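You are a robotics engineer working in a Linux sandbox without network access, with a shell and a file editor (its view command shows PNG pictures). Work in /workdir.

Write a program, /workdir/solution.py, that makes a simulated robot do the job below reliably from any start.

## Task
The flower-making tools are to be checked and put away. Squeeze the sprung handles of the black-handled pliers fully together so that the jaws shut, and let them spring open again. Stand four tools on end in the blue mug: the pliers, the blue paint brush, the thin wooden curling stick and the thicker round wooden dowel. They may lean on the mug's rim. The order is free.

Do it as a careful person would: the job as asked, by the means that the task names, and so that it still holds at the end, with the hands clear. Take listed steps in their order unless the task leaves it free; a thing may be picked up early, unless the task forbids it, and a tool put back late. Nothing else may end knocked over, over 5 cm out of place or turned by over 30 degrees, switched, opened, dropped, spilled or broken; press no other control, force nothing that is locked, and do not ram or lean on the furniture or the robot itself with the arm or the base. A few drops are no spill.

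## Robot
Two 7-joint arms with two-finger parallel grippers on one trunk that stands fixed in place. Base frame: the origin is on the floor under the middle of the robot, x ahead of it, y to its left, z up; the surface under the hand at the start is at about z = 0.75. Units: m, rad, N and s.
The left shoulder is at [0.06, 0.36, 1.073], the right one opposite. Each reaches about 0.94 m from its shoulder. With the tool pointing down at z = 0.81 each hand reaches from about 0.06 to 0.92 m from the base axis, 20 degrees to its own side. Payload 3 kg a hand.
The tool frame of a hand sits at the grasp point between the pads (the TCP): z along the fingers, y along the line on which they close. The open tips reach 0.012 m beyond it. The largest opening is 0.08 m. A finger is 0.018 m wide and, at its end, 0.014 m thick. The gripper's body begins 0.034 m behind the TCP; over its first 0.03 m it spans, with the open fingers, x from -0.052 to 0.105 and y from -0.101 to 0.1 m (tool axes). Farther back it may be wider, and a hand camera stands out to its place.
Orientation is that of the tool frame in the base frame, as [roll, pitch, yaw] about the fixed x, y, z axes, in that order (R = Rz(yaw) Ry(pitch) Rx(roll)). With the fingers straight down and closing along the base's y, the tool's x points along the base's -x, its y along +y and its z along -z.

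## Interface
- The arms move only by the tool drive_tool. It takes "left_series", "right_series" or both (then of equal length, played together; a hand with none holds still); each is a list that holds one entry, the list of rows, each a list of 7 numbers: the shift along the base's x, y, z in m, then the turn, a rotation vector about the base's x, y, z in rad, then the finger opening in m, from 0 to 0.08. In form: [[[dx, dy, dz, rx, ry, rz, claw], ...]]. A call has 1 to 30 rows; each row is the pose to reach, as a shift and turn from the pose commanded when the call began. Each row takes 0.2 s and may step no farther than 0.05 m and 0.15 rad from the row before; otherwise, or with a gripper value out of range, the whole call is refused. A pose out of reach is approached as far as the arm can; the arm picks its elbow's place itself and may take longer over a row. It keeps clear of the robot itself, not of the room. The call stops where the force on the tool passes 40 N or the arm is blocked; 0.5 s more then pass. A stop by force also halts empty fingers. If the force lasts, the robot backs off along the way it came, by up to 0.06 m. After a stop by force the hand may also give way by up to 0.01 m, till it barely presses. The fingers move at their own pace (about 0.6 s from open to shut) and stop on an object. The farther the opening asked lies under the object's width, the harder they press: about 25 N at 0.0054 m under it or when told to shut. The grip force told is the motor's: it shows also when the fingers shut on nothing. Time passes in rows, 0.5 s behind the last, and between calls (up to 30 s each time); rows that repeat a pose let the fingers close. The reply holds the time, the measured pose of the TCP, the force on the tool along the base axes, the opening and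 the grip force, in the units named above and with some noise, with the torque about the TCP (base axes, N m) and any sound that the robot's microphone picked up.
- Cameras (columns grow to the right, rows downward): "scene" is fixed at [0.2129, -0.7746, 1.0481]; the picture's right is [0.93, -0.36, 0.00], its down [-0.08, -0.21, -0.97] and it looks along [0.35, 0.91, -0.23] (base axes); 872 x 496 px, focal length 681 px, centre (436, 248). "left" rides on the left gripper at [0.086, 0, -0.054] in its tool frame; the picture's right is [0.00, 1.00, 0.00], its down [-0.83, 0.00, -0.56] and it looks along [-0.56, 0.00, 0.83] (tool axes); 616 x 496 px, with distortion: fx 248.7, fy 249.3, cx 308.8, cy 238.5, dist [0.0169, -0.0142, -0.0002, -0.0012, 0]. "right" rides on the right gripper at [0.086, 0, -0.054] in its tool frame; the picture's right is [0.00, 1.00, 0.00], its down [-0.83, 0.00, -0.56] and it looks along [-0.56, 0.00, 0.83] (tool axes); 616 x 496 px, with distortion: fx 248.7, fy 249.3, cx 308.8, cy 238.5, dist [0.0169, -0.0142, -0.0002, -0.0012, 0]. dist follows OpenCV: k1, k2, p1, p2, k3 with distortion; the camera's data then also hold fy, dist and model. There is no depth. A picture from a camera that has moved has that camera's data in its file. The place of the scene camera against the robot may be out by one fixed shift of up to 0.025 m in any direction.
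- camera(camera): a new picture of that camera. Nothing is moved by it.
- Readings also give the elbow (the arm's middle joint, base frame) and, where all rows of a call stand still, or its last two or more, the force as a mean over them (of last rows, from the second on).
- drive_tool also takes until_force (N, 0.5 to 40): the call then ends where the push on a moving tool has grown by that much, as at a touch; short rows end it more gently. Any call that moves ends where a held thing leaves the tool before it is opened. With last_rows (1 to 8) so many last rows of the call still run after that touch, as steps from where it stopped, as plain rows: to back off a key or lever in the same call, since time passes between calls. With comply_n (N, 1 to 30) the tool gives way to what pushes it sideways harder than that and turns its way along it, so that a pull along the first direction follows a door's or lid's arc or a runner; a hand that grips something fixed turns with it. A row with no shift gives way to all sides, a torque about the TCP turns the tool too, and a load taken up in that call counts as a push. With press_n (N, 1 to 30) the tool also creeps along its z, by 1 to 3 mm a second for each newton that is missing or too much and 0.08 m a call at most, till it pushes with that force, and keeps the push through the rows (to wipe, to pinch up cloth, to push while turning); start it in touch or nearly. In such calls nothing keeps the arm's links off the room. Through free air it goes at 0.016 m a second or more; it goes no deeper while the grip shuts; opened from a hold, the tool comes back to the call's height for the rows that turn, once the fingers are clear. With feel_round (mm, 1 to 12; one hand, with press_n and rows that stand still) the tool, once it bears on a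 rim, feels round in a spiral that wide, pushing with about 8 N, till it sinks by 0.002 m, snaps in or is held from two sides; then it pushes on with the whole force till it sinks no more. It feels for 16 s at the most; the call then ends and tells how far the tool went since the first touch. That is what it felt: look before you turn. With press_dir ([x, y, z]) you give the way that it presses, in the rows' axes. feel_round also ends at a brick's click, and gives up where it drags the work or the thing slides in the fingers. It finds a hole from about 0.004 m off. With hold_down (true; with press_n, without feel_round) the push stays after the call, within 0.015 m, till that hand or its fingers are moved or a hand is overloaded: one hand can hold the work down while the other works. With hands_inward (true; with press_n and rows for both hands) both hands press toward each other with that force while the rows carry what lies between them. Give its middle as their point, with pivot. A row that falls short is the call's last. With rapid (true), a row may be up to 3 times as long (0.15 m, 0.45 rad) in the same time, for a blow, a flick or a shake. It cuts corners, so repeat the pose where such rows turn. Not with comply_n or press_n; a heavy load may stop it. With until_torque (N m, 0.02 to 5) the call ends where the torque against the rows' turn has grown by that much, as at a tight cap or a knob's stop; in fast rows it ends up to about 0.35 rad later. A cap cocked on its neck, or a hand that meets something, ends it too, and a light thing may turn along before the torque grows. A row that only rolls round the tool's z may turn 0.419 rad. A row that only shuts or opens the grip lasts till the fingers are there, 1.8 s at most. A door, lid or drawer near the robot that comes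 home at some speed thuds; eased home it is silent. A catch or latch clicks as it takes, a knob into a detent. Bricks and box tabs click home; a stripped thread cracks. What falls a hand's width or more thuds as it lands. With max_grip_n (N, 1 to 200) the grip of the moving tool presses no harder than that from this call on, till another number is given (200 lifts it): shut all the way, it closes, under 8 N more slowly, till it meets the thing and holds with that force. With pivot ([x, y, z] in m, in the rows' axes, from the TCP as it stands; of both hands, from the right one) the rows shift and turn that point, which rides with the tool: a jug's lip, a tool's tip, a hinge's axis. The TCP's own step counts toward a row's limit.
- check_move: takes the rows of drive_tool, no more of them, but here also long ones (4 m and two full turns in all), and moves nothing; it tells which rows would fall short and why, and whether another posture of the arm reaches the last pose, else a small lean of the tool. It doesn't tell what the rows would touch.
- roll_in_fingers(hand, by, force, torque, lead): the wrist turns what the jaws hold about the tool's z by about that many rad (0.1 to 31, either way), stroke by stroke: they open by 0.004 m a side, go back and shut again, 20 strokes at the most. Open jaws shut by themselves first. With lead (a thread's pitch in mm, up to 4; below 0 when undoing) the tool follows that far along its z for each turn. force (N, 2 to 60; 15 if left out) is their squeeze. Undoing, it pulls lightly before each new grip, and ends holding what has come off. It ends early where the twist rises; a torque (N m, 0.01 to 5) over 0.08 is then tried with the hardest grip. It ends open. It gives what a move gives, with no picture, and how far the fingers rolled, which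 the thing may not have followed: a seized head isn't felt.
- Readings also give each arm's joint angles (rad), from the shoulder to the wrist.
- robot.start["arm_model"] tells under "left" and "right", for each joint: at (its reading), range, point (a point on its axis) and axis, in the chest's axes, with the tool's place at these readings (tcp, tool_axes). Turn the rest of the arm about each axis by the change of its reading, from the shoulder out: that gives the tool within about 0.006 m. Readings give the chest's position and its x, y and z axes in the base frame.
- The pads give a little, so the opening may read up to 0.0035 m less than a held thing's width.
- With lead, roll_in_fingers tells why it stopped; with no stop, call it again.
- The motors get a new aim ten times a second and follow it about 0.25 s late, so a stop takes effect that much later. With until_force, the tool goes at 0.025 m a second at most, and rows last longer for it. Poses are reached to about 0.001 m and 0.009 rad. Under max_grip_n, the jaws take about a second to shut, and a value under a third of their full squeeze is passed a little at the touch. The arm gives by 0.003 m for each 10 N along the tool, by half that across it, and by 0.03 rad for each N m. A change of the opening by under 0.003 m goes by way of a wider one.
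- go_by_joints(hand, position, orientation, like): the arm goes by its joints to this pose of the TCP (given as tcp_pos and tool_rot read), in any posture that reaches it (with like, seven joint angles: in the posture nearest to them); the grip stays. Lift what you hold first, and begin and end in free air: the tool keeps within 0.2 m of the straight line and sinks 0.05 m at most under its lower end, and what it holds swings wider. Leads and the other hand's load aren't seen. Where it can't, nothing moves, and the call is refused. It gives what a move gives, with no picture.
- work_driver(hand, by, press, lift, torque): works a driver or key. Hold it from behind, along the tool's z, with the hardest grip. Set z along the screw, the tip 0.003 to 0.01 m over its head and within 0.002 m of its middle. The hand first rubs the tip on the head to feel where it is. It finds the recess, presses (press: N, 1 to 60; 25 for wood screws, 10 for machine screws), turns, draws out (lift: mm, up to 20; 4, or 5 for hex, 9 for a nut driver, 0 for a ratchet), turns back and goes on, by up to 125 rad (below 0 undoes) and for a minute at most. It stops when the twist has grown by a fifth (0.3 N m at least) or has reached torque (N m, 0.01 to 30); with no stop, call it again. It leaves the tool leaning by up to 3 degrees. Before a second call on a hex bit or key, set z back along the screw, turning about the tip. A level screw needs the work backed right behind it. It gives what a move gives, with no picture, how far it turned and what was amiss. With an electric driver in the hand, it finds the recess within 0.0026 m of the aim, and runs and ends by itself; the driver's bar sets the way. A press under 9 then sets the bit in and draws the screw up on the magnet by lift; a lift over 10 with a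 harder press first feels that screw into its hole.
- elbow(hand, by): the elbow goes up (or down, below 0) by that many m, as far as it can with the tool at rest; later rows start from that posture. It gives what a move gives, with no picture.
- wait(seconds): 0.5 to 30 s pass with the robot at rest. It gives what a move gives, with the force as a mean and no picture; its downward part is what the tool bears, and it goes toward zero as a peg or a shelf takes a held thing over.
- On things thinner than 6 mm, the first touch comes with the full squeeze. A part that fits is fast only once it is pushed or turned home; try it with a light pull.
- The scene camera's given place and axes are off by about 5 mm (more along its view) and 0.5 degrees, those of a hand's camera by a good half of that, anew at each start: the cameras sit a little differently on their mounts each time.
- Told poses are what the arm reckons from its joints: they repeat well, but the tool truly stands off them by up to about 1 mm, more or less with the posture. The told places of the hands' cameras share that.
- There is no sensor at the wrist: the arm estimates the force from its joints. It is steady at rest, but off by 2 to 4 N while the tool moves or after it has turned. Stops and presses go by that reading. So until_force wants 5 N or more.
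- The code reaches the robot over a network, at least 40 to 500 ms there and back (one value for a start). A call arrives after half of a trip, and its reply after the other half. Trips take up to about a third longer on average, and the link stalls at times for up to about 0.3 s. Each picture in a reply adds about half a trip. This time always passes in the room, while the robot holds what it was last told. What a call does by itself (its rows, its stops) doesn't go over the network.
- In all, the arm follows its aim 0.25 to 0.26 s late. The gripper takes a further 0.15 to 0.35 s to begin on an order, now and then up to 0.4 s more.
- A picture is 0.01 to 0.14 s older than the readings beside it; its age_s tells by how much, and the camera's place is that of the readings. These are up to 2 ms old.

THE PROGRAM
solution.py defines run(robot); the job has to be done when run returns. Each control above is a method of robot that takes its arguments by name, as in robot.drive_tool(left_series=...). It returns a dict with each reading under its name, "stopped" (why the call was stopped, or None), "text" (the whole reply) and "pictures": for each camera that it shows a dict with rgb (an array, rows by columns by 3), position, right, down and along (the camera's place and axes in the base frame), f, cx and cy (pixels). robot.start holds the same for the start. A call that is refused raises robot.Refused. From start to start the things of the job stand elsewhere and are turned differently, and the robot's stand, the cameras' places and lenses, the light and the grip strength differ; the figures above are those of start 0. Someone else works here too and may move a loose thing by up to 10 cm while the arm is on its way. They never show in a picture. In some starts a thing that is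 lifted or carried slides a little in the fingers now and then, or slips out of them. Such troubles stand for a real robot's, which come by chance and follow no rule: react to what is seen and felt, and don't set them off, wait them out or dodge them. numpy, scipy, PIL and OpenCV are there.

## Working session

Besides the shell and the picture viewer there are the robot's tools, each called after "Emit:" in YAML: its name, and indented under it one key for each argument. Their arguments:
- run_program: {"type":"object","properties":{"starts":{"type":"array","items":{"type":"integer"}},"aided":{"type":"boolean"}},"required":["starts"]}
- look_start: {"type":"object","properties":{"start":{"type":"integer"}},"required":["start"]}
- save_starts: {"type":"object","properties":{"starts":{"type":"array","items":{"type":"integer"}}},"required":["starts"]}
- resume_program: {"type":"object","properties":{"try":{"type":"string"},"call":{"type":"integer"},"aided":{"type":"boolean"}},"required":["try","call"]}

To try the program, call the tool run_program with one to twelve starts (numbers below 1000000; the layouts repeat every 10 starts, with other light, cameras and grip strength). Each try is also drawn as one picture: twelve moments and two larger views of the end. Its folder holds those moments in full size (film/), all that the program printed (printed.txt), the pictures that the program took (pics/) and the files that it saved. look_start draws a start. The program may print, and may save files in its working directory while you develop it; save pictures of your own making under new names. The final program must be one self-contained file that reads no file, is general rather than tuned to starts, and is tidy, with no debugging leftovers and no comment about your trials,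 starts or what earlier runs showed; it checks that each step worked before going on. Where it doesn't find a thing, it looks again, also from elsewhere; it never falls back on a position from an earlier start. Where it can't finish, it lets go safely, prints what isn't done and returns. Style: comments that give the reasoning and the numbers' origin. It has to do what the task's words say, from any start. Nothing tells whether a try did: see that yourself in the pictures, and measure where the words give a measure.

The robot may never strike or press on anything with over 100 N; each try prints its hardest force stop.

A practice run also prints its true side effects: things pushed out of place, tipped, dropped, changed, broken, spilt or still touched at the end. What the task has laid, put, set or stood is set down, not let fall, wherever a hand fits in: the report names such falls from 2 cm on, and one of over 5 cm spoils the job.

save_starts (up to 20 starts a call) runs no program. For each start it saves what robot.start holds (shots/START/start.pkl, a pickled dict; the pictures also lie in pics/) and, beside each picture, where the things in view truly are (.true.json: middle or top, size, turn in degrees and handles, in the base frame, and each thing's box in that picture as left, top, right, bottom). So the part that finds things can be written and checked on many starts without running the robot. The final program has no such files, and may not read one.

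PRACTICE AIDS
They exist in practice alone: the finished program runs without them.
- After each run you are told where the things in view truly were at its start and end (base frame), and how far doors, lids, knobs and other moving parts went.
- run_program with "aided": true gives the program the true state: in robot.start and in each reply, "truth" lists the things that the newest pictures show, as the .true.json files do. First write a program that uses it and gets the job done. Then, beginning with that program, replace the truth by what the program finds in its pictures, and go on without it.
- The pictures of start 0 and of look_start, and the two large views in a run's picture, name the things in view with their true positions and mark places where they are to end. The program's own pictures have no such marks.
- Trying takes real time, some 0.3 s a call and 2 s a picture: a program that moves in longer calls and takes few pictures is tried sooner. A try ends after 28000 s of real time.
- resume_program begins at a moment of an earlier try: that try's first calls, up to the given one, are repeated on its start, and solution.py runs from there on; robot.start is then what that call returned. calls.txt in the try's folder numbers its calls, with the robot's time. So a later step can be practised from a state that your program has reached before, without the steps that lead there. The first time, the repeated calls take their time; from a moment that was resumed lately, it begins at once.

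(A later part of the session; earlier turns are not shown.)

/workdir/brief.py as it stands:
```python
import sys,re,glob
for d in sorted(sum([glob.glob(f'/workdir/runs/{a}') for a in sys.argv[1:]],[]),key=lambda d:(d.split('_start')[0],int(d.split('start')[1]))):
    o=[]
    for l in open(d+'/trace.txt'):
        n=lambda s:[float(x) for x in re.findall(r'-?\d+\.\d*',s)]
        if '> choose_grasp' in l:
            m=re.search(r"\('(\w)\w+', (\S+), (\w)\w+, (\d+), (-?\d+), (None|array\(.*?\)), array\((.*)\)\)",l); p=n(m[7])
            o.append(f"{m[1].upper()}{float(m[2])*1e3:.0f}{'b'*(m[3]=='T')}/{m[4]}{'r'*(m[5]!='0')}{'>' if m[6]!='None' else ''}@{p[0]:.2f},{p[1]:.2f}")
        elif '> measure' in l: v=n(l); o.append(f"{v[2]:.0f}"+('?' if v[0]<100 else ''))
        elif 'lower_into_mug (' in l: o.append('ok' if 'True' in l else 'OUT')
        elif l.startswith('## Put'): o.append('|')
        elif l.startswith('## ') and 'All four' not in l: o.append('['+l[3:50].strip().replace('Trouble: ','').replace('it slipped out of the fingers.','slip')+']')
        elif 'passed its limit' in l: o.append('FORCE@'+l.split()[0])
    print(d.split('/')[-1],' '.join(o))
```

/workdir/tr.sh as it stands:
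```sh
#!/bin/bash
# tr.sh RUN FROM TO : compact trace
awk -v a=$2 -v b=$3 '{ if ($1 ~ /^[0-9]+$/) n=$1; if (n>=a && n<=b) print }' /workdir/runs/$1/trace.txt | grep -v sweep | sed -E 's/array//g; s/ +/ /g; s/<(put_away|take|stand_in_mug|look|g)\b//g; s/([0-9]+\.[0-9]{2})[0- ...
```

Emit:
run_program:
  starts: [0,1,2,3,4,5,6,7,8,9]
  aided: true

```text
start 0: the program ran to its end; ended at 205 s after 157 calls; force stops 0; side effects: none; picture: runs/019_start0/film.png
truly, at the start (base frame, m): pliers handle middle [0.611, 0.247, 0.754], turned to -0.0 degrees (shut 0.0, open 14.0); black-handled pliers middle [0.59, 0.263, 0.755], turned 76.0 degrees; spare mug top [0.634, -0.104, 0.757], turned -100.0 degrees; blue paint brush middle [0.458, 0.16, 0.754], turned -109.0 degrees; wooden curling stick middle [0.477, 0.458, 0.754], turned 111.0 degrees; long wooden dowel middle [0.587, -0.306, 0.755], turned -1.0 degrees; blue mug middle [0.631, -0.122, 0.797], turned -100.0 degrees; glue nozzle cap middle [0.825, -0.267, 0.862], turned -105.0 degrees; number 3 glue bottle middle [0.825, -0.267, 0.796], turned -105.0 degrees; black wax crayon middle [0.749, -0.076, 0.757], turned 13.0 degrees; pale pink crepe paper scrap middle [0.795, -0.155, 0.751], its own corners [[0.823, -0.148, 0.75], [0.788, -0.131, 0.75], [0.762, -0.164, 0.75], [0.807, -0.179, 0.75]], 100% lying open; lilac crepe paper swatch middle [0.804, -0.2, 0.75], its own corners [[0.837, -0.181, 0.75], [0.776, -0.181, 0.75], [0.773, -0.214, 0.75], [0.829, -0.223, 0.75]], 100% lying open; purple pastel pan middle [0.83, -0.088, 0.756], turned 180.0 degrees; pale pink crepe paper scrap middle [0.781, 0.004, 0.752], its own corners [[0.801, 0.027, 0.752], [0.779, 0.048, 0.754],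 [0.755, -0.026, 0.75], [0.793, -0.033, 0.751]], 100% lying open; cream pastel stick middle [0.914, -0.225, 0.778], turned 178.0 degrees; bright blue pastel stick middle [0.917, -0.192, 0.778], turned 179.0 degrees
truly, at the end (base frame, m): pliers handle middle [0.636, -0.085, 0.828], turned to -0.0 degrees (shut 0.0, open 14.0); black-handled pliers middle [0.623, -0.104, 0.816], turned -28.0 degrees; spare mug top [0.634, -0.104, 0.757], turned -100.0 degrees; blue paint brush middle [0.458, 0.16, 0.754], turned -109.0 degrees; wooden curling stick middle [0.477, 0.458, 0.754], turned 111.0 degrees; long wooden dowel middle [0.587, -0.306, 0.755], turned -1.0 degrees; crimper crank middle [0.559, -0.765, 0.893], turned to 0.0 degrees (shut 0.0, open 360.0); blue bottle vase middle [0.73, -0.5, 0.823], turned 180.0 degrees; kraft card strip middle [0.69, -0.73, 0.75], turned -174.0 degrees; cream colour test card middle [0.75, 0.62, 0.75], turned -176.0 degrees
truly, parts that move: pliers handle turns from 0 (shut) to 14 (open) degrees: -0 at the start, -0 to 14 on the way, -0 at the end; crimper crank turns from 0 (shut) to 360 (open) degrees: 0 at the start, 0 to 0 on the way, 0 at the end; crimper rear roller turns from 0 (shut) to 360 (open) degrees: 0 at the start, 0 to 0 on the way, 0 at the end; die press lever turns from 0 (shut) to 52 (open) degrees: -0 at the start, -0 to -0 on the way, -0 at the end
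Putting away the pliers.
Trouble: it slipped out of the fingers.
Putting away the paint brush.

start 1: the program ran to its end; ended at 484 s after 313 calls; force stops 0; side effects: none; picture: runs/019_start1/film.png
truly, at the start (base frame, m): pliers handle middle [0.639, -0.131, 0.754], turned to -0.0 degrees (shut 0.0, open 14.0); black-handled pliers middle [0.619, -0.114, 0.755], turned 73.0 degrees; spare mug top [0.442, -0.127, 0.757], turned -36.0 degrees; blue paint brush middle [0.581, 0.213, 0.754], turned -17.0 degrees; wooden curling stick middle [0.441, 0.347, 0.754], turned 69.0 degrees; long wooden dowel middle [0.598, -0.527, 0.755], turned 27.0 degrees; masking tape middle [0.75, 0.18, 0.762], turned 180.0 degrees; blue mug middle [0.457, -0.138, 0.797], turned -36.0 degrees; plywood table sign middle [0.863, 0.068, 0.835], turned 83.0 degrees; glue nozzle cap middle [0.825, -0.267, 0.862], turned -105.0 degrees; pale pink crepe paper scrap middle [0.815, 0.088, 0.753], its own corners [[0.838, 0.096, 0.75], [0.807, 0.121, 0.753], [0.793, 0.079, 0.762], [0.822, 0.056, 0.75]], 100% lying open; glue nozzle cap middle [0.93, 0.222, 0.862], turned 172.0 degrees; black crepe paper piece middle [0.845, 0.156, 0.751], its own corners [[0.872, 0.168, 0.755], [0.832, 0.179, 0.751], [0.819, 0.147, 0.755], [0.856, 0.132, 0.751]], 100% lying open; pale pink crepe paper scrap middle [0.781, 0.004, 0.752], its own corners [[0.801, 0.027, 0.752], [0.779, 0.048, 0.754], [0.755, -0.026, 0.75], [0.793, -0.033, 0.751]], 100% lying open; number 3 glue bottle middle [0.825, -0.267, 0.796], turned -105.0 degrees; grey backing card middle [0.74, 0.35, 0.75], turned 174.0 degrees
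truly, at the end (base frame, m): pliers handle middle [0.442, -0.108, 0.827], turned to 0.0 degrees (shut 0.0, open 14.0); black-handled pliers middle [0.434, -0.131, 0.815], turned -15.0 degrees; spare mug top [0.442, -0.127, 0.757], turned -34.0 degrees; blue paint brush middle [0.581, 0.213, 0.754], turned -17.0 degrees; wooden curling stick middle [0.441, 0.347, 0.754], turned 69.0 degrees; long wooden dowel middle [0.598, -0.527, 0.755], turned 27.0 degrees; crimper crank middle [0.559, -0.765, 0.893], turned to 0.0 degrees (shut 0.0, open 360.0); blue bottle vase middle [0.73, -0.5, 0.823], turned 180.0 degrees; kraft card strip middle [0.69, -0.73, 0.75], turned -174.0 degrees; cream colour test card middle [0.75, 0.62, 0.75], turned -176.0 degrees
truly, parts that move: pliers handle turns from 0 (shut) to 14 (open) degrees: -0 at the start, -0 to 14 on the way, 0 at the end; crimper crank turns from 0 (shut) to 360 (open) degrees: 0 at the start, 0 to 0 on the way, 0 at the end; crimper rear roller turns from 0 (shut) to 360 (open) degrees: 0 at the start, 0 to 0 on the way, 0 at the end; die press lever turns from 0 (shut) to 52 (open) degrees: -0 at the start, -0 to -0 on the way, -0 at the end
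Putting away the pliers.
Trouble: it slipped out of the fingers.
Putting away the pliers.
Trouble: it slipped out of the fingers.
Putting away the pliers.
Trouble: it slipped out of the fingers.
Putting away the pliers.
Trouble: it slipped out of the fingers.
Putting away the paint brush.

start 2: the program ran to its end; ended at 260 s after 157 calls; force stops 0; side effects: none; picture: runs/019_start2/film.png
truly, at the start (base frame, m): pliers handle middle [0.517, 0.126, 0.754], turned to -0.0 degrees (shut 0.0, open 14.0); black-handled pliers middle [0.491, 0.129, 0.755], turned 106.0 degrees; spare mug top [0.688, -0.205, 0.757], turned -90.0 degrees; blue paint brush middle [0.521, 0.349, 0.754], turned -174.0 degrees; wooden curling stick middle [0.608, 0.14, 0.754], turned -51.0 degrees; long wooden dowel middle [0.52, -0.435, 0.755], turned 149.0 degrees; blue mug middle [0.688, -0.223, 0.797], turned -90.0 degrees; glue nozzle cap middle [0.825, -0.267, 0.862], turned -105.0 degrees; number 3 glue bottle middle [0.825, -0.267, 0.796], turned -105.0 degrees; blue bottle vase middle [0.73, -0.5, 0.823], turned 180.0 degrees; lilac crepe paper swatch middle [0.804, -0.2, 0.75], its own corners [[0.837, -0.181, 0.75], [0.776, -0.181, 0.75], [0.773, -0.214, 0.75], [0.829, -0.223, 0.75]], 100% lying open; pale pink crepe paper scrap middle [0.795, -0.155, 0.751], its own corners [[0.823, -0.148, 0.75], [0.788, -0.131, 0.75], [0.762, -0.164, 0.75], [0.807, -0.179, 0.75]], 100% lying open; black wax crayon middle [0.749, -0.076, 0.757], turned 13.0 degrees; white pastel stick middle [0.913, -0.308, 0.778], turned 179.0 degrees; masking tape middle [0.75, 0.18, 0.762], turned 180.0 degrees; dark violet pastel stick middle [0.916, -0.291, 0.778],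 turned -180.0 degrees
truly, at the end (base frame, m): pliers handle middle [0.703, -0.222, 0.831], turned to -0.0 degrees (shut 0.0, open 14.0); black-handled pliers middle [0.68, -0.222, 0.818], turned 44.0 degrees; spare mug top [0.688, -0.205, 0.757], turned -90.0 degrees; blue paint brush middle [0.521, 0.349, 0.754], turned -174.0 degrees; wooden curling stick middle [0.608, 0.14, 0.754], turned -51.0 degrees; long wooden dowel middle [0.52, -0.435, 0.755], turned 149.0 degrees; crimper crank middle [0.559, -0.765, 0.893], turned to 0.0 degrees (shut 0.0, open 360.0); blue bottle vase middle [0.73, -0.5, 0.823], turned 180.0 degrees; kraft card strip middle [0.69, -0.73, 0.75], turned -174.0 degrees; cream colour test card middle [0.75, 0.62, 0.75], turned -176.0 degrees
truly, parts that move: pliers handle turns from 0 (shut) to 14 (open) degrees: -0 at the start, -0 to 14 on the way, -0 at the end; crimper crank turns from 0 (shut) to 360 (open) degrees: 0 at the start, 0 to 0 on the way, 0 at the end; crimper rear roller turns from 0 (shut) to 360 (open) degrees: 0 at the start, 0 to 0 on the way, 0 at the end; die press lever turns from 0 (shut) to 52 (open) degrees: -0 at the start, -0 to -0 on the way, -0 at the end
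Putting away the pliers.
Trouble: it slipped out of the fingers.
Putting away the paint brush.

start 3: the program ran to its end; ended at 353 s after 231 calls; force stops 0; side effects: none; picture: runs/019_start3/film.png
truly, at the start (base frame, m): pliers handle middle [0.412, -0.09, 0.754], turned to -0.0 degrees (shut 0.0, open 14.0); black-handled pliers middle [0.388, -0.079, 0.755], turned 88.0 degrees; spare mug top [0.63, -0.344, 0.757], turned -47.0 degrees; blue paint brush middle [0.419, 0.132, 0.754], turned 51.0 degrees; wooden curling stick middle [0.467, 0.305, 0.754], turned -7.0 degrees; long wooden dowel middle [0.494, -0.417, 0.755], turned 43.0 degrees; blue mug middle [0.642, -0.357, 0.797], turned -47.0 degrees; masking tape middle [0.7, 0.13, 0.762], turned 180.0 degrees; pale pink crepe paper scrap middle [0.731, -0.046, 0.752], its own corners [[0.751, -0.023, 0.752], [0.729, -0.002, 0.754], [0.705, -0.076, 0.75], [0.743, -0.083, 0.751]], 100% lying open; glue nozzle cap middle [0.775, -0.317, 0.862], turned -105.0 degrees; pale pink crepe paper scrap middle [0.765, 0.038, 0.753], its own corners [[0.788, 0.046, 0.75], [0.757, 0.071, 0.753], [0.743, 0.029, 0.762], [0.772, 0.006, 0.75]], 100% lying open; black wax crayon middle [0.699, -0.126, 0.757], turned 13.0 degrees; plywood table sign middle [0.813, 0.018, 0.835], turned 83.0 degrees; grey backing card middle [0.69, 0.3, 0.75], turned 174.0 degrees; number 3 glue bottle middle [0.775, -0.317, 0.796], turned -105.0 degrees; black crepe paper piece middle [0.795, 0.106, 0.751], its own corners [[0.822, 0.118, 0.755], [0.782, 0.129, 0.751], [0.769, 0.098, 0.755], [0.806, 0.082, 0.751]], 100% lying open
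truly, at the end (base frame, m): pliers handle middle [0.645, -0.33, 0.829], turned to -0.0 degrees (shut 0.0, open 14.0); black-handled pliers middle [0.622, -0.333, 0.817], turned -69.0 degrees; spare mug top [0.63, -0.344, 0.757], turned -47.0 degrees; blue paint brush middle [0.419, 0.132, 0.754], turned 51.0 degrees; wooden curling stick middle [0.467, 0.305, 0.754], turned -7.0 degrees; long wooden dowel middle [0.494, -0.418, 0.755], turned 41.0 degrees; crimper crank middle [0.509, -0.815, 0.893], turned to 0.0 degrees (shut 0.0, open 360.0); crimper rear roller middle [0.523, -0.845, 0.885], turned to 0.0 degrees (shut 0.0, open 360.0); blue bottle vase middle [0.68, -0.55, 0.823], turned 180.0 degrees; cream colour test card middle [0.7, 0.57, 0.75], turned -176.0 degrees; kraft card strip middle [0.64, -0.78, 0.75], turned -174.0 degrees; blue mug middle [0.642, -0.357, 0.797], turned -47.0 degrees; white card flower centre middle [0.74, 0.66, 0.75], turned 180.0 degrees
truly, parts that move: pliers handle turns from 0 (shut) to 14 (open) degrees: -0 at the start, -0 to 14 on the way, -0 at the end; crimper crank turns from 0 (shut) to 360 (open) degrees: 0 at the start, 0 to 0 on the way, 0 at the end; crimper rear roller turns from 0 (shut) to 360 (open) degrees: 0 at the start, 0 to 0 on the way, 0 at the end
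Putting away the pliers.
Trouble: it slipped out of the fingers.
Putting away the pliers.
Trouble: it slipped out of the fingers.
Putting away the pliers.
Trouble: it slipped out of the fingers.
Putting away the pliers.
Putting away the paint brush.

start 4: the program ran to its end; ended at 427 s after 274 calls; force stops 0; side effects: black crayon was pushed out of place; picture: runs/019_start4/film.png
truly, at the start (base frame, m): pliers handle middle [0.549, 0.025, 0.754], turned to -0.0 degrees (shut 0.0, open 14.0); black-handled pliers middle [0.564, 0.003, 0.755], turned -122.0 degrees; spare mug top [0.566, -0.128, 0.757], turned 4.0 degrees; blue paint brush middle [0.625, 0.276, 0.754], turned -128.0 degrees; wooden curling stick middle [0.626, 0.493, 0.754], turned 8.0 degrees; long wooden dowel middle [0.595, -0.36, 0.755], turned -144.0 degrees; blue mug middle [0.584, -0.127, 0.797], turned 4.0 degrees; glue nozzle cap middle [0.825, -0.266, 0.862], turned -105.0 degrees; masking tape middle [0.75, 0.18, 0.762], turned -180.0 degrees; black wax crayon middle [0.749, -0.075, 0.757], turned 13.0 degrees; number 3 glue bottle middle [0.825, -0.266, 0.796], turned -105.0 degrees; grey backing card middle [0.74, 0.35, 0.75], turned 174.0 degrees; pale pink crepe paper scrap middle [0.795, -0.155, 0.751], its own corners [[0.823, -0.148, 0.75], [0.788, -0.13, 0.75], [0.762, -0.163, 0.75], [0.807, -0.179, 0.75]], 100% lying open; lilac crepe paper swatch middle [0.804, -0.199, 0.75], its own corners [[0.838, -0.181, 0.75], [0.776, -0.18, 0.75], [0.773, -0.214, 0.75], [0.829, -0.223, 0.75]], 100% lying open; purple pastel pan middle [0.83, -0.088, 0.756], turned -180.0 degrees; pale pink crepe paper scrap middle [0.781, 0.004, 0.752], its own corners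 [[0.801, 0.028, 0.752], [0.779, 0.048, 0.754], [0.755, -0.026, 0.75], [0.793, -0.032, 0.751]], 100% lying open
truly, at the end (base frame, m): pliers handle middle [0.804, -0.113, 0.765], turned to -0.0 degrees (shut 0.0, open 14.0); black-handled pliers middle [0.786, -0.095, 0.763], turned -157.0 degrees; spare mug top [0.565, -0.128, 0.757], turned 2.0 degrees; blue paint brush middle [0.625, 0.276, 0.754], turned -128.0 degrees; wooden curling stick middle [0.626, 0.493, 0.754], turned 8.0 degrees; long wooden dowel middle [0.595, -0.36, 0.755], turned -144.0 degrees; crimper crank middle [0.559, -0.765, 0.893], turned to 0.0 degrees (shut 0.0, open 360.0); blue bottle vase middle [0.73, -0.5, 0.823], turned -180.0 degrees; kraft card strip middle [0.69, -0.73, 0.75], turned -174.0 degrees; cream colour test card middle [0.75, 0.62, 0.75], turned -176.0 degrees
truly, parts that move: pliers handle turns from 0 (shut) to 14 (open) degrees: -0 at the start, -0 to 14 on the way, -0 at the end; crimper crank turns from 0 (shut) to 360 (open) degrees: 0 at the start, 0 to 0 on the way, 0 at the end; crimper rear roller turns from 0 (shut) to 360 (open) degrees: 0 at the start, 0 to 0 on the way, 0 at the end; die press lever turns from 0 (shut) to 52 (open) degrees: -0 at the start, -0 to -0 on the way, -0 at the end
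Putting away the pliers.
Trouble: it slipped out of the fingers.
Putting away the pliers.
Trouble: the hand met something above the table.
Putting away the pliers.
Trouble: it slipped out of the fingers.
Putting away the paint brush.

start 5: the program ran to its end; ended at 191 s after 154 calls; force stops 0; side effects: none; picture: runs/019_start5/film.png
truly, at the start (base frame, m): pliers handle middle [0.531, 0.041, 0.754], turned to -0.0 degrees (shut 0.0, open 14.0); black-handled pliers middle [0.558, 0.042, 0.755], turned -65.0 degrees; spare mug top [0.454, -0.218, 0.757], turned 104.0 degrees; blue paint brush middle [0.609, 0.203, 0.754], turned -64.0 degrees; wooden curling stick middle [0.584, 0.507, 0.754], turned 115.0 degrees; long wooden dowel middle [0.77, -0.354, 0.755], turned 161.0 degrees; blue mug middle [0.45, -0.201, 0.797], turned 104.0 degrees; glue nozzle cap middle [0.825, -0.217, 0.862], turned -105.0 degrees; masking tape middle [0.75, 0.23, 0.762], turned 180.0 degrees; number 3 glue bottle middle [0.825, -0.217, 0.796], turned -105.0 degrees; black wax crayon middle [0.749, -0.026, 0.757], turned 13.0 degrees; blue bottle vase middle [0.73, -0.45, 0.823], turned 180.0 degrees; lilac crepe paper swatch middle [0.804, -0.15, 0.75], its own corners [[0.837, -0.131, 0.75], [0.776, -0.131, 0.75], [0.773, -0.164, 0.75], [0.829, -0.173, 0.75]], 100% lying open; pale pink crepe paper scrap middle [0.795, -0.105, 0.751], its own corners [[0.823, -0.098, 0.75], [0.788, -0.081, 0.75], [0.762, -0.114, 0.75], [0.807, -0.129, 0.75]], 100% lying open; grey backing card middle [0.74, 0.4, 0.75], turned 174.0 degrees; plywood table sign middle [0.863, 0.118, 0.835], turned 83.0 degrees
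truly, at the end (base frame, m): pliers handle middle [0.464, -0.211, 0.824], turned to -0.0 degrees (shut 0.0, open 14.0); black-handled pliers middle [0.462, -0.237, 0.819], turned -144.0 degrees; spare mug top [0.452, -0.216, 0.757], turned 107.0 degrees; blue paint brush middle [0.609, 0.203, 0.754], turned -64.0 degrees; wooden curling stick middle [0.584, 0.507, 0.754], turned 115.0 degrees; long wooden dowel middle [0.77, -0.354, 0.755], turned 161.0 degrees; crimper crank middle [0.559, -0.715, 0.893], turned to 0.0 degrees (shut 0.0, open 360.0); kraft card strip middle [0.69, -0.68, 0.75], turned -174.0 degrees; blue bottle vase middle [0.73, -0.45, 0.823], turned 180.0 degrees
truly, parts that move: pliers handle turns from 0 (shut) to 14 (open) degrees: -0 at the start, -0 to 14 on the way, -0 at the end; crimper crank turns from 0 (shut) to 360 (open) degrees: 0 at the start, 0 to 0 on the way, 0 at the end; crimper rear roller turns from 0 (shut) to 360 (open) degrees: 0 at the start, 0 to 0 on the way, 0 at the end; die press lever turns from 0 (shut) to 52 (open) degrees: -0 at the start, -0 to -0 on the way, -0 at the end
Putting away the pliers.
Trouble: it slipped out of the fingers.
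Putting away the paint brush.

start 6: the program ran to its end; ended at 329 s after 224 calls; force stops 0; side effects: none; picture: runs/019_start6/film.png
truly, at the start (base frame, m): pliers handle middle [0.597, 0.229, 0.754], turned to -0.0 degrees (shut 0.0, open 14.0); black-handled pliers middle [0.602, 0.203, 0.755], turned -145.0 degrees; spare mug top [0.617, 0.076, 0.757], turned -94.0 degrees; blue paint brush middle [0.487, -0.019, 0.754], turned 42.0 degrees; wooden curling stick middle [0.415, 0.269, 0.754], turned -95.0 degrees; long wooden dowel middle [0.641, -0.359, 0.755], turned 105.0 degrees; blue mug middle [0.616, 0.058, 0.797], turned -94.0 degrees; black wax crayon middle [0.749, -0.025, 0.757], turned 13.0 degrees; glue nozzle cap middle [0.825, -0.216, 0.862], turned -105.0 degrees; grey backing card middle [0.74, 0.4, 0.75], turned 174.0 degrees; pale pink crepe paper scrap middle [0.795, -0.105, 0.751], its own corners [[0.823, -0.098, 0.75], [0.788, -0.08, 0.75], [0.762, -0.113, 0.75], [0.807, -0.129, 0.75]], 100% lying open; number 3 glue bottle middle [0.825, -0.216, 0.796], turned -105.0 degrees; lilac crepe paper swatch middle [0.804, -0.149, 0.75], its own corners [[0.838, -0.131, 0.75], [0.776, -0.13, 0.75], [0.773, -0.164, 0.75], [0.829, -0.173, 0.75]], 100% lying open; purple pastel pan middle [0.83, -0.038, 0.756], turned -180.0 degrees; masking tape middle [0.75, 0.23, 0.762], turned -180.0 degrees; pale pink crepe paper scrap middle [0.781, 0.054, 0.752], its own corners [[0.801, 0.078, 0.752], [0.779, 0.098, 0.754], [0.755, 0.024, 0.75], [0.793, 0.018, 0.751]], 100% lying open
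truly, at the end (base frame, m): pliers handle middle [0.626, 0.063, 0.826], turned to -0.0 degrees (shut 0.0, open 14.0); black-handled pliers middle [0.601, 0.063, 0.819], turned 123.0 degrees; spare mug top [0.615, 0.077, 0.757], turned -88.0 degrees; blue paint brush middle [0.484, -0.022, 0.754], turned 44.0 degrees; wooden curling stick middle [0.415, 0.269, 0.754], turned -95.0 degrees; long wooden dowel middle [0.641, -0.359, 0.755], turned 105.0 degrees; crimper crank middle [0.559, -0.715, 0.893], turned to 0.0 degrees (shut 0.0, open 360.0); kraft card strip middle [0.69, -0.68, 0.75], turned -174.0 degrees; blue bottle vase middle [0.73, -0.45, 0.823], turned -180.0 degrees
truly, parts that move: pliers handle turns from 0 (shut) to 14 (open) degrees: -0 at the start, -0 to 14 on the way, -0 at the end; crimper crank turns from 0 (shut) to 360 (open) degrees: 0 at the start, 0 to 0 on the way, 0 at the end; crimper rear roller turns from 0 (shut) to 360 (open) degrees: 0 at the start, 0 to 0 on the way, 0 at the end; die press lever turns from 0 (shut) to 52 (open) degrees: -0 at the start, -0 to -0 on the way, -0 at the end
Putting away the pliers.
Trouble: it slipped out of the fingers.
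Putting away the pliers.
Trouble: it slipped out of the fingers.
Putting away the paint brush.

start 7: the program ran to its end; ended at 298 s after 203 calls; force stops 0; side effects: none; picture: runs/019_start7/film.png
truly, at the start (base frame, m): pliers handle middle [0.539, 0.157, 0.754], turned to -0.0 degrees (shut 0.0, open 14.0); black-handled pliers middle [0.532, 0.131, 0.755], turned -171.0 degrees; spare mug top [0.425, -0.212, 0.757], turned -54.0 degrees; blue paint brush middle [0.568, 0.256, 0.754], turned 113.0 degrees; wooden curling stick middle [0.518, 0.407, 0.754], turned 128.0 degrees; long wooden dowel middle [0.487, -0.117, 0.755], turned 176.0 degrees; blue mug middle [0.435, -0.227, 0.797], turned -54.0 degrees; black wax crayon middle [0.699, -0.026, 0.757], turned 13.0 degrees; grey backing card middle [0.69, 0.4, 0.75], turned 174.0 degrees; masking tape middle [0.7, 0.23, 0.762], turned 180.0 degrees; glue nozzle cap middle [0.775, -0.217, 0.862], turned -105.0 degrees; pale pink crepe paper scrap middle [0.745, -0.105, 0.751], its own corners [[0.773, -0.098, 0.75], [0.738, -0.081, 0.75], [0.712, -0.114, 0.75], [0.757, -0.129, 0.75]], 100% lying open; pale pink crepe paper scrap middle [0.731, 0.054, 0.752], its own corners [[0.751, 0.077, 0.752], [0.729, 0.098, 0.754], [0.705, 0.024, 0.75], [0.743, 0.017, 0.751]], 100% lying open; lilac crepe paper swatch middle [0.754, -0.15, 0.75], its own corners [[0.787, -0.131, 0.75], [0.726, -0.131, 0.75], [0.723, -0.164, 0.75], [0.779, -0.173, 0.75]], 100% lying open; purple pastel pan middle [0.78, -0.038, 0.756], turned 180.0 degrees; number 3 glue bottle middle [0.775, -0.217, 0.796], turned -105.0 degrees
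truly, at the end (base frame, m): pliers handle middle [0.435, -0.232, 0.829], turned to -0.0 degrees (shut 0.0, open 14.0); black-handled pliers middle [0.413, -0.222, 0.817], turned 52.0 degrees; spare mug top [0.425, -0.213, 0.757], turned -54.0 degrees; blue paint brush middle [0.568, 0.256, 0.754], turned 113.0 degrees; wooden curling stick middle [0.518, 0.407, 0.754], turned 128.0 degrees; long wooden dowel middle [0.487, -0.117, 0.755], turned 176.0 degrees; crimper crank middle [0.509, -0.715, 0.893], turned to 0.0 degrees (shut 0.0, open 360.0); kraft card strip middle [0.64, -0.68, 0.75], turned -174.0 degrees; blue bottle vase middle [0.68, -0.45, 0.823], turned 180.0 degrees; cream colour test card middle [0.7, 0.67, 0.75], turned -176.0 degrees
truly, parts that move: pliers handle turns from 0 (shut) to 14 (open) degrees: -0 at the start, -0 to 14 on the way, -0 at the end; crimper crank turns from 0 (shut) to 360 (open) degrees: 0 at the start, 0 to 0 on the way, 0 at the end; crimper rear roller turns from 0 (shut) to 360 (open) degrees: 0 at the start, 0 to 0 on the way, 0 at the end; die press lever turns from 0 (shut) to 52 (open) degrees: -0 at the start, -0 to -0 on the way, -0 at the end
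Putting away the pliers.
Trouble: it slipped out of the fingers.
Putting away the pliers.
Trouble: it slipped out of the fingers.
Putting away the paint brush.

start 8: the program ran to its end; ended at 288 s after 204 calls; force stops 0; side effects: none; picture: runs/019_start8/film.png
truly, at the start (base frame, m): pliers handle middle [0.566, -0.185, 0.754], turned to -0.0 degrees (shut 0.0, open 14.0); black-handled pliers middle [0.539, -0.185, 0.755], turned 113.0 degrees; spare mug top [0.696, -0.036, 0.757], turned 27.0 degrees; blue paint brush middle [0.639, 0.131, 0.754], turned -95.0 degrees; wooden curling stick middle [0.539, 0.242, 0.754], turned 131.0 degrees; long wooden dowel middle [0.706, -0.303, 0.755], turned -163.0 degrees; glue nozzle cap middle [0.875, -0.316, 0.862], turned -105.0 degrees; blue mug middle [0.712, -0.028, 0.797], turned 27.0 degrees; masking tape middle [0.8, 0.13, 0.762], turned -180.0 degrees; number 3 glue bottle middle [0.875, -0.316, 0.796], turned -105.0 degrees; grey backing card middle [0.79, 0.3, 0.75], turned 174.0 degrees; black wax crayon middle [0.799, -0.125, 0.757], turned 13.0 degrees; lilac crepe paper swatch middle [0.854, -0.249, 0.75], its own corners [[0.888, -0.231, 0.75], [0.826, -0.23, 0.75], [0.823, -0.264, 0.75], [0.879, -0.273, 0.75]], 100% lying open; pale pink crepe paper scrap middle [0.845, -0.205, 0.751], its own corners [[0.873, -0.198, 0.75], [0.838, -0.18, 0.75], [0.812, -0.213, 0.75], [0.857, -0.229, 0.75]], 100% lying open; blue bottle vase middle [0.78, -0.55, 0.823], turned -180.0 degrees; purple pastel pan middle [0.88, -0.138, 0.756], turned -180.0 degrees
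truly, at the end (base frame, m): pliers handle middle [0.684, -0.036, 0.823], turned to -0.0 degrees (shut 0.0, open 14.0); black-handled pliers middle [0.7, -0.014, 0.821], turned 22.0 degrees; spare mug top [0.696, -0.036, 0.757], turned 27.0 degrees; blue paint brush middle [0.639, 0.131, 0.754], turned -95.0 degrees; wooden curling stick middle [0.539, 0.242, 0.754], turned 131.0 degrees; long wooden dowel middle [0.706, -0.303, 0.755], turned -163.0 degrees; crimper crank middle [0.609, -0.815, 0.893], turned to 0.0 degrees (shut 0.0, open 360.0); blue bottle vase middle [0.78, -0.55, 0.823], turned -180.0 degrees
truly, parts that move: pliers handle turns from 0 (shut) to 14 (open) degrees: -0 at the start, -0 to 14 on the way, -0 at the end; crimper crank turns from 0 (shut) to 360 (open) degrees: 0 at the start, 0 to 0 on the way, 0 at the end; crimper rear roller turns from 0 (shut) to 360 (open) degrees: 0 at the start, 0 to 0 on the way, 0 at the end; die press lever turns from 0 (shut) to 52 (open) degrees: -0 at the start, -0 to -0 on the way, -0 at the end
Putting away the pliers.
Trouble: it slipped out of the fingers.
Putting away the pliers.
Trouble: it slipped out of the fingers.
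Putting away the paint brush.

start 9: the program ran to its end; ended at 341 s after 218 calls; force stops 0; side effects: none; picture: runs/019_start9/film.png
truly, at the start (base frame, m): pliers handle middle [0.52, -0.126, 0.754], turned to -0.0 degrees (shut 0.0, open 14.0); black-handled pliers middle [0.523, -0.152, 0.755], turned -149.0 degrees; spare mug top [0.676, 0.002, 0.757], turned 107.0 degrees; blue paint brush middle [0.477, 0.17, 0.754], turned -115.0 degrees; wooden curling stick middle [0.647, 0.495, 0.754], turned -22.0 degrees; long wooden dowel middle [0.864, -0.4, 0.755], turned 101.0 degrees; grey backing card middle [0.79, 0.35, 0.75], turned 174.0 degrees; masking tape middle [0.8, 0.18, 0.762], turned 180.0 degrees; blue mug middle [0.671, 0.019, 0.797], turned 107.0 degrees; glue nozzle cap middle [0.875, -0.267, 0.862], turned -105.0 degrees; number 3 glue bottle middle [0.875, -0.267, 0.796], turned -105.0 degrees; black wax crayon middle [0.799, -0.076, 0.757], turned 13.0 degrees; black crepe paper piece middle [0.895, 0.156, 0.751], its own corners [[0.922, 0.168, 0.755], [0.882, 0.179, 0.751], [0.869, 0.147, 0.755], [0.906, 0.132, 0.751]], 100% lying open; glue nozzle cap middle [0.98, 0.222, 0.862], turned 172.0 degrees; pale pink crepe paper scrap middle [0.865, 0.088, 0.753], its own corners [[0.888, 0.096, 0.75], [0.857, 0.121, 0.753], [0.843, 0.079, 0.762], [0.872, 0.056, 0.75]], 100% lying open; plywood table sign middle [0.913, 0.068, 0.835], turned 83.0 degrees
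truly, at the end (base frame, m): pliers handle middle [0.664, 0.02, 0.83], turned to -0.0 degrees (shut 0.0, open 14.0); black-handled pliers middle [0.685, 0.011, 0.817], turned -128.0 degrees; spare mug top [0.676, 0.001, 0.757], turned 107.0 degrees; blue paint brush middle [0.477, 0.17, 0.754], turned -115.0 degrees; wooden curling stick middle [0.647, 0.495, 0.754], turned -22.0 degrees; long wooden dowel middle [0.864, -0.4, 0.755], turned 101.0 degrees; crimper crank middle [0.609, -0.765, 0.893], turned to 0.0 degrees (shut 0.0, open 360.0); blue bottle vase middle [0.78, -0.5, 0.823], turned 180.0 degrees
truly, parts that move: pliers handle turns from 0 (shut) to 14 (open) degrees: -0 at the start, -0 to 14 on the way, -0 at the end; crimper crank turns from 0 (shut) to 360 (open) degrees: 0 at the start, 0 to 0 on the way, 0 at the end; crimper rear roller turns from 0 (shut) to 360 (open) degrees: 0 at the start, 0 to 0 on the way, 0 at the end; die press lever turns from 0 (shut) to 52 (open) degrees: -0 at the start, -0 to -0 on the way, -0 at the end
Putting away the pliers.
Trouble: it slipped out of the fingers.
Putting away the pliers.
Trouble: it slipped out of the fingers.
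Putting away the paint brush.
```

```bash
cd /workdir && python3 brief.py '019*' | cut -c1-700; grep -n "INJ\|Trouble" runs/019_start4/trace.txt | cut -c1-100; ./tr.sh 019_start4 40 56 200
```

```text
019_start0 | L-44/30@0.60,0.27 29 29 29 [INJ 60 [ 0.64 -0.11  0.91]] [slip] | []
019_start1 | R18b/20>@0.63,-0.11 R-44/40@0.63,-0.28 [INJ 71 [ 0.52 -0.27  0.92]] [slip] | R-44/40@0.56,-0.25 40 [INJ 119 [ 0.48 -0.23  0.96]] [slip] | R-46/40r>@0.54,-0.14 [slip] | R-44/30@0.57,-0.04 31 30 [INJ 216 [ 0.45 -0.11  0.94]] [slip] | []
019_start2 | L-44/30@0.50,0.13 29 29 29 [INJ 60 [ 0.69 -0.21  0.91]] [slip] | []
019_start3 | L-44/30@0.40,-0.08 30 [INJ 55 [ 0.56 -0.39  0.97]] [slip] | R18b/0>@0.58,-0.47 R-44/30@0.58,-0.08 34 [INJ 123 [ 0.55 -0.34  0.97]] [slip] | R-44/30@0.56,-0.26 30 [INJ 171 [ 0.55 -0.42  0.96]] [slip] | R-44/40@0.51,-0.34 34 36 36 ok | []
019_start4 | L-44/30@0.55,0.01 29 [INJ 56 [ 0.66 -0.09  0.96]] [slip] | R18b/30r>@0.64,-0.17 [the hand met something above the table] | R18b/30>@0.67,-0.17 R-44/30@0.54,0.08 30 [INJ 177 [ 0.65 -0.14  0.97]] [slip] | []
019_start5 | R-44/30@0.55,0.03 31 32 [INJ 57 [ 0.46 -0.2   0.96]] [slip] | []
019_start6 | L-44/20@0.59,0.21 20 [INJ 55 [0.53 0.15 0.96]] [slip] | L-46b/40r>@0.54,0.01 R-44/30@0.50,-0.20 R-44/30@0.48,-0.21 30 29 [INJ 127 [0.61 0.1  0.97]] [slip] | []
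019_start7 | L-44/20@0.52,0.14 25 [INJ 55 [ 0.51 -0.24  0.97]] [slip] | R-44/30@0.49,-0.35 29 29 [INJ 106 [ 0.43 -0.23  0.96]] [slip] | []
019_start8 | R-44/30@0.55,-0.18 30 [INJ 56 [ 0.61 -0.07  0.96]] [slip] | R-44/30@0.62,-0.01 30 30 [INJ 107 [ 0.7  -0.02  0.96]] [slip] | []
019_start9 | L-44/30@0.51,-0.14 [INJ 52 [ 0.58 -0.    0.9 ]] [slip] | L18/0>@0.58,0.06 L-44/30@0.63,0.28 30 30 [INJ 121 [ 0.67 -0.02  0.96]] [slip] | []
68:## INJ 56 [ 0.66 -0.09  0.96]
70:## Trouble: it slipped out of the fingers.
128:## Trouble: the hand met something above the table.
216:## INJ 177 [ 0.65 -0.14  0.97]
218:## Trouble: it slipped out of the fingers.
40 go<touch_table left t=59.1 [0.5761, 0.0432, 0.7652] [59. 30. 0.] F [-0.4, 1.2, 0.7] gap 0.08 0.2 q [0.4 0.7 0.1 1.9 0.7 0.7 0.9] STOP 8 touch; the commanded pose now lies on the row's line, as far 
41 go<touch_table left t=60.0 [0.5762, 0.0432, 0.7662] [59. 30. 0.] F [-0.1, 1.6, -0.1] gap 0.08 0.1 q [0.4 0.7 0.1 1.9 0.7 0.8 0.9] 
42 fingers<squeeze left t=62.3 [0.5757, 0.0441, 0.7658] [59. 30. 0.] F [-0.1, 1.1, 0.5] gap 0.045 21.8 q [0.4 0.7 0.1 1.9 0.7 0.7 0.9] thud 
43 fingers<squeeze left t=63.6 [0.5757, 0.0441, 0.7658] [59. 30. 0.] F [-0.2, 1.0, 0.6] gap 0.0797 0.1 q [0.4 0.7 0.1 1.9 0.7 0.7 0.9] 
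44 go<squeeze left t=64.9 [0.5761, 0.0442, 0.8364] [59. 30. 0.] F [0.5, 0.9, -1.2] gap 0.0797 0.0 q [0.4 0.6 0. 1.9 0.7 0.8 1. ] 
45 picture<squeeze left
 > find_lying [(([0.5538, 0.0048, 4.1888]), 0.86)]
46 go<touch_table left t=66.9 [0.5753, 0.042, 0.7951] [60. 30. -0.] F [-2.2, 1.9, -0.6] gap 0.0797 0.0 q [0.4 0.6 0.1 1.9 0.7 0.8 0.9] 
47 go<touch_table left t=69.1 [0.5756, 0.0421, 0.7684] [60. 30. -0.] F [3.2, 0.6, -0.6] gap 0.0797 0.0 q [0.4 0.7 0.1 1.9 0.7 0.7 0.9] 
48 go<touch_table left t=71.3 [0.5756, 0.0422, 0.7654] [60. 30. -0.] F [-0.3, -0.4, -0.2] gap 0.08 0.3 q [0.4 0.7 0.1 1.9 0.7 0.7 0.9] STOP 7 touch; the commanded pose now lies on the row's line, as f
49 go<touch_table left t=72.2 [0.5755, 0.042, 0.7663] [60. 30. -0.] F [-0.6, -0.6, -0.6] gap 0.0797 0.1 q [0.4 0.7 0.1 1.9 0.7 0.7 0.9] 
50 fingers<_p left t=74.1 [0.5754, 0.0421, 0.7662] [60. 30. 0.] F [-0.7, -0.9, -0.8] gap 0.045 21.6 q [0.4 0.7 0.1 1.9 0.7 0.7 0.9] thud 
51 can_go<reachable<approach_mug left every row is in reach
52 go<travel<approach_mug left t=79.9 [0.6503, -0.0416, 0.9257] [-69. -7. -0.] F [-5.6, -4.9, 0.9] gap 0.045 21.8 q [ 0.4 0.6 0.2 1.6 -0.1 0.8 -0.6] 
53 go<travel<approach_mug left t=82.0 [0.671, -0.0632, 0.9553] [-104. -17. -0.] F [-6.3, -4.4, 1.8] gap 0.045 21.5 q [ 0.2 0.7 0.5 1.4 -0. 1. -1.2] 
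54 picture<approach_mug left
 > measure (276.77, ([-0.0447, 29.3 , -0.2292, 0.0014]))
 > find_mug [ 0.5646 -0.129 0. ]
55 can_go<reachable<approach_mug left every row is in reach
## INJ 56 [ 0.66 -0.09 0.96]
56 go<lower_into_mug left t=86.4 [0.6483, -0.1412, 0.9697] [-104. -45. 1.] F [-7.5, -5.3, 2.4] gap 0.0 18.4 q [ 0. 0.9 0.7 1.4 0.3 0.8 -1.5] thud 
## Trouble: it slipped out of the fingers.
```

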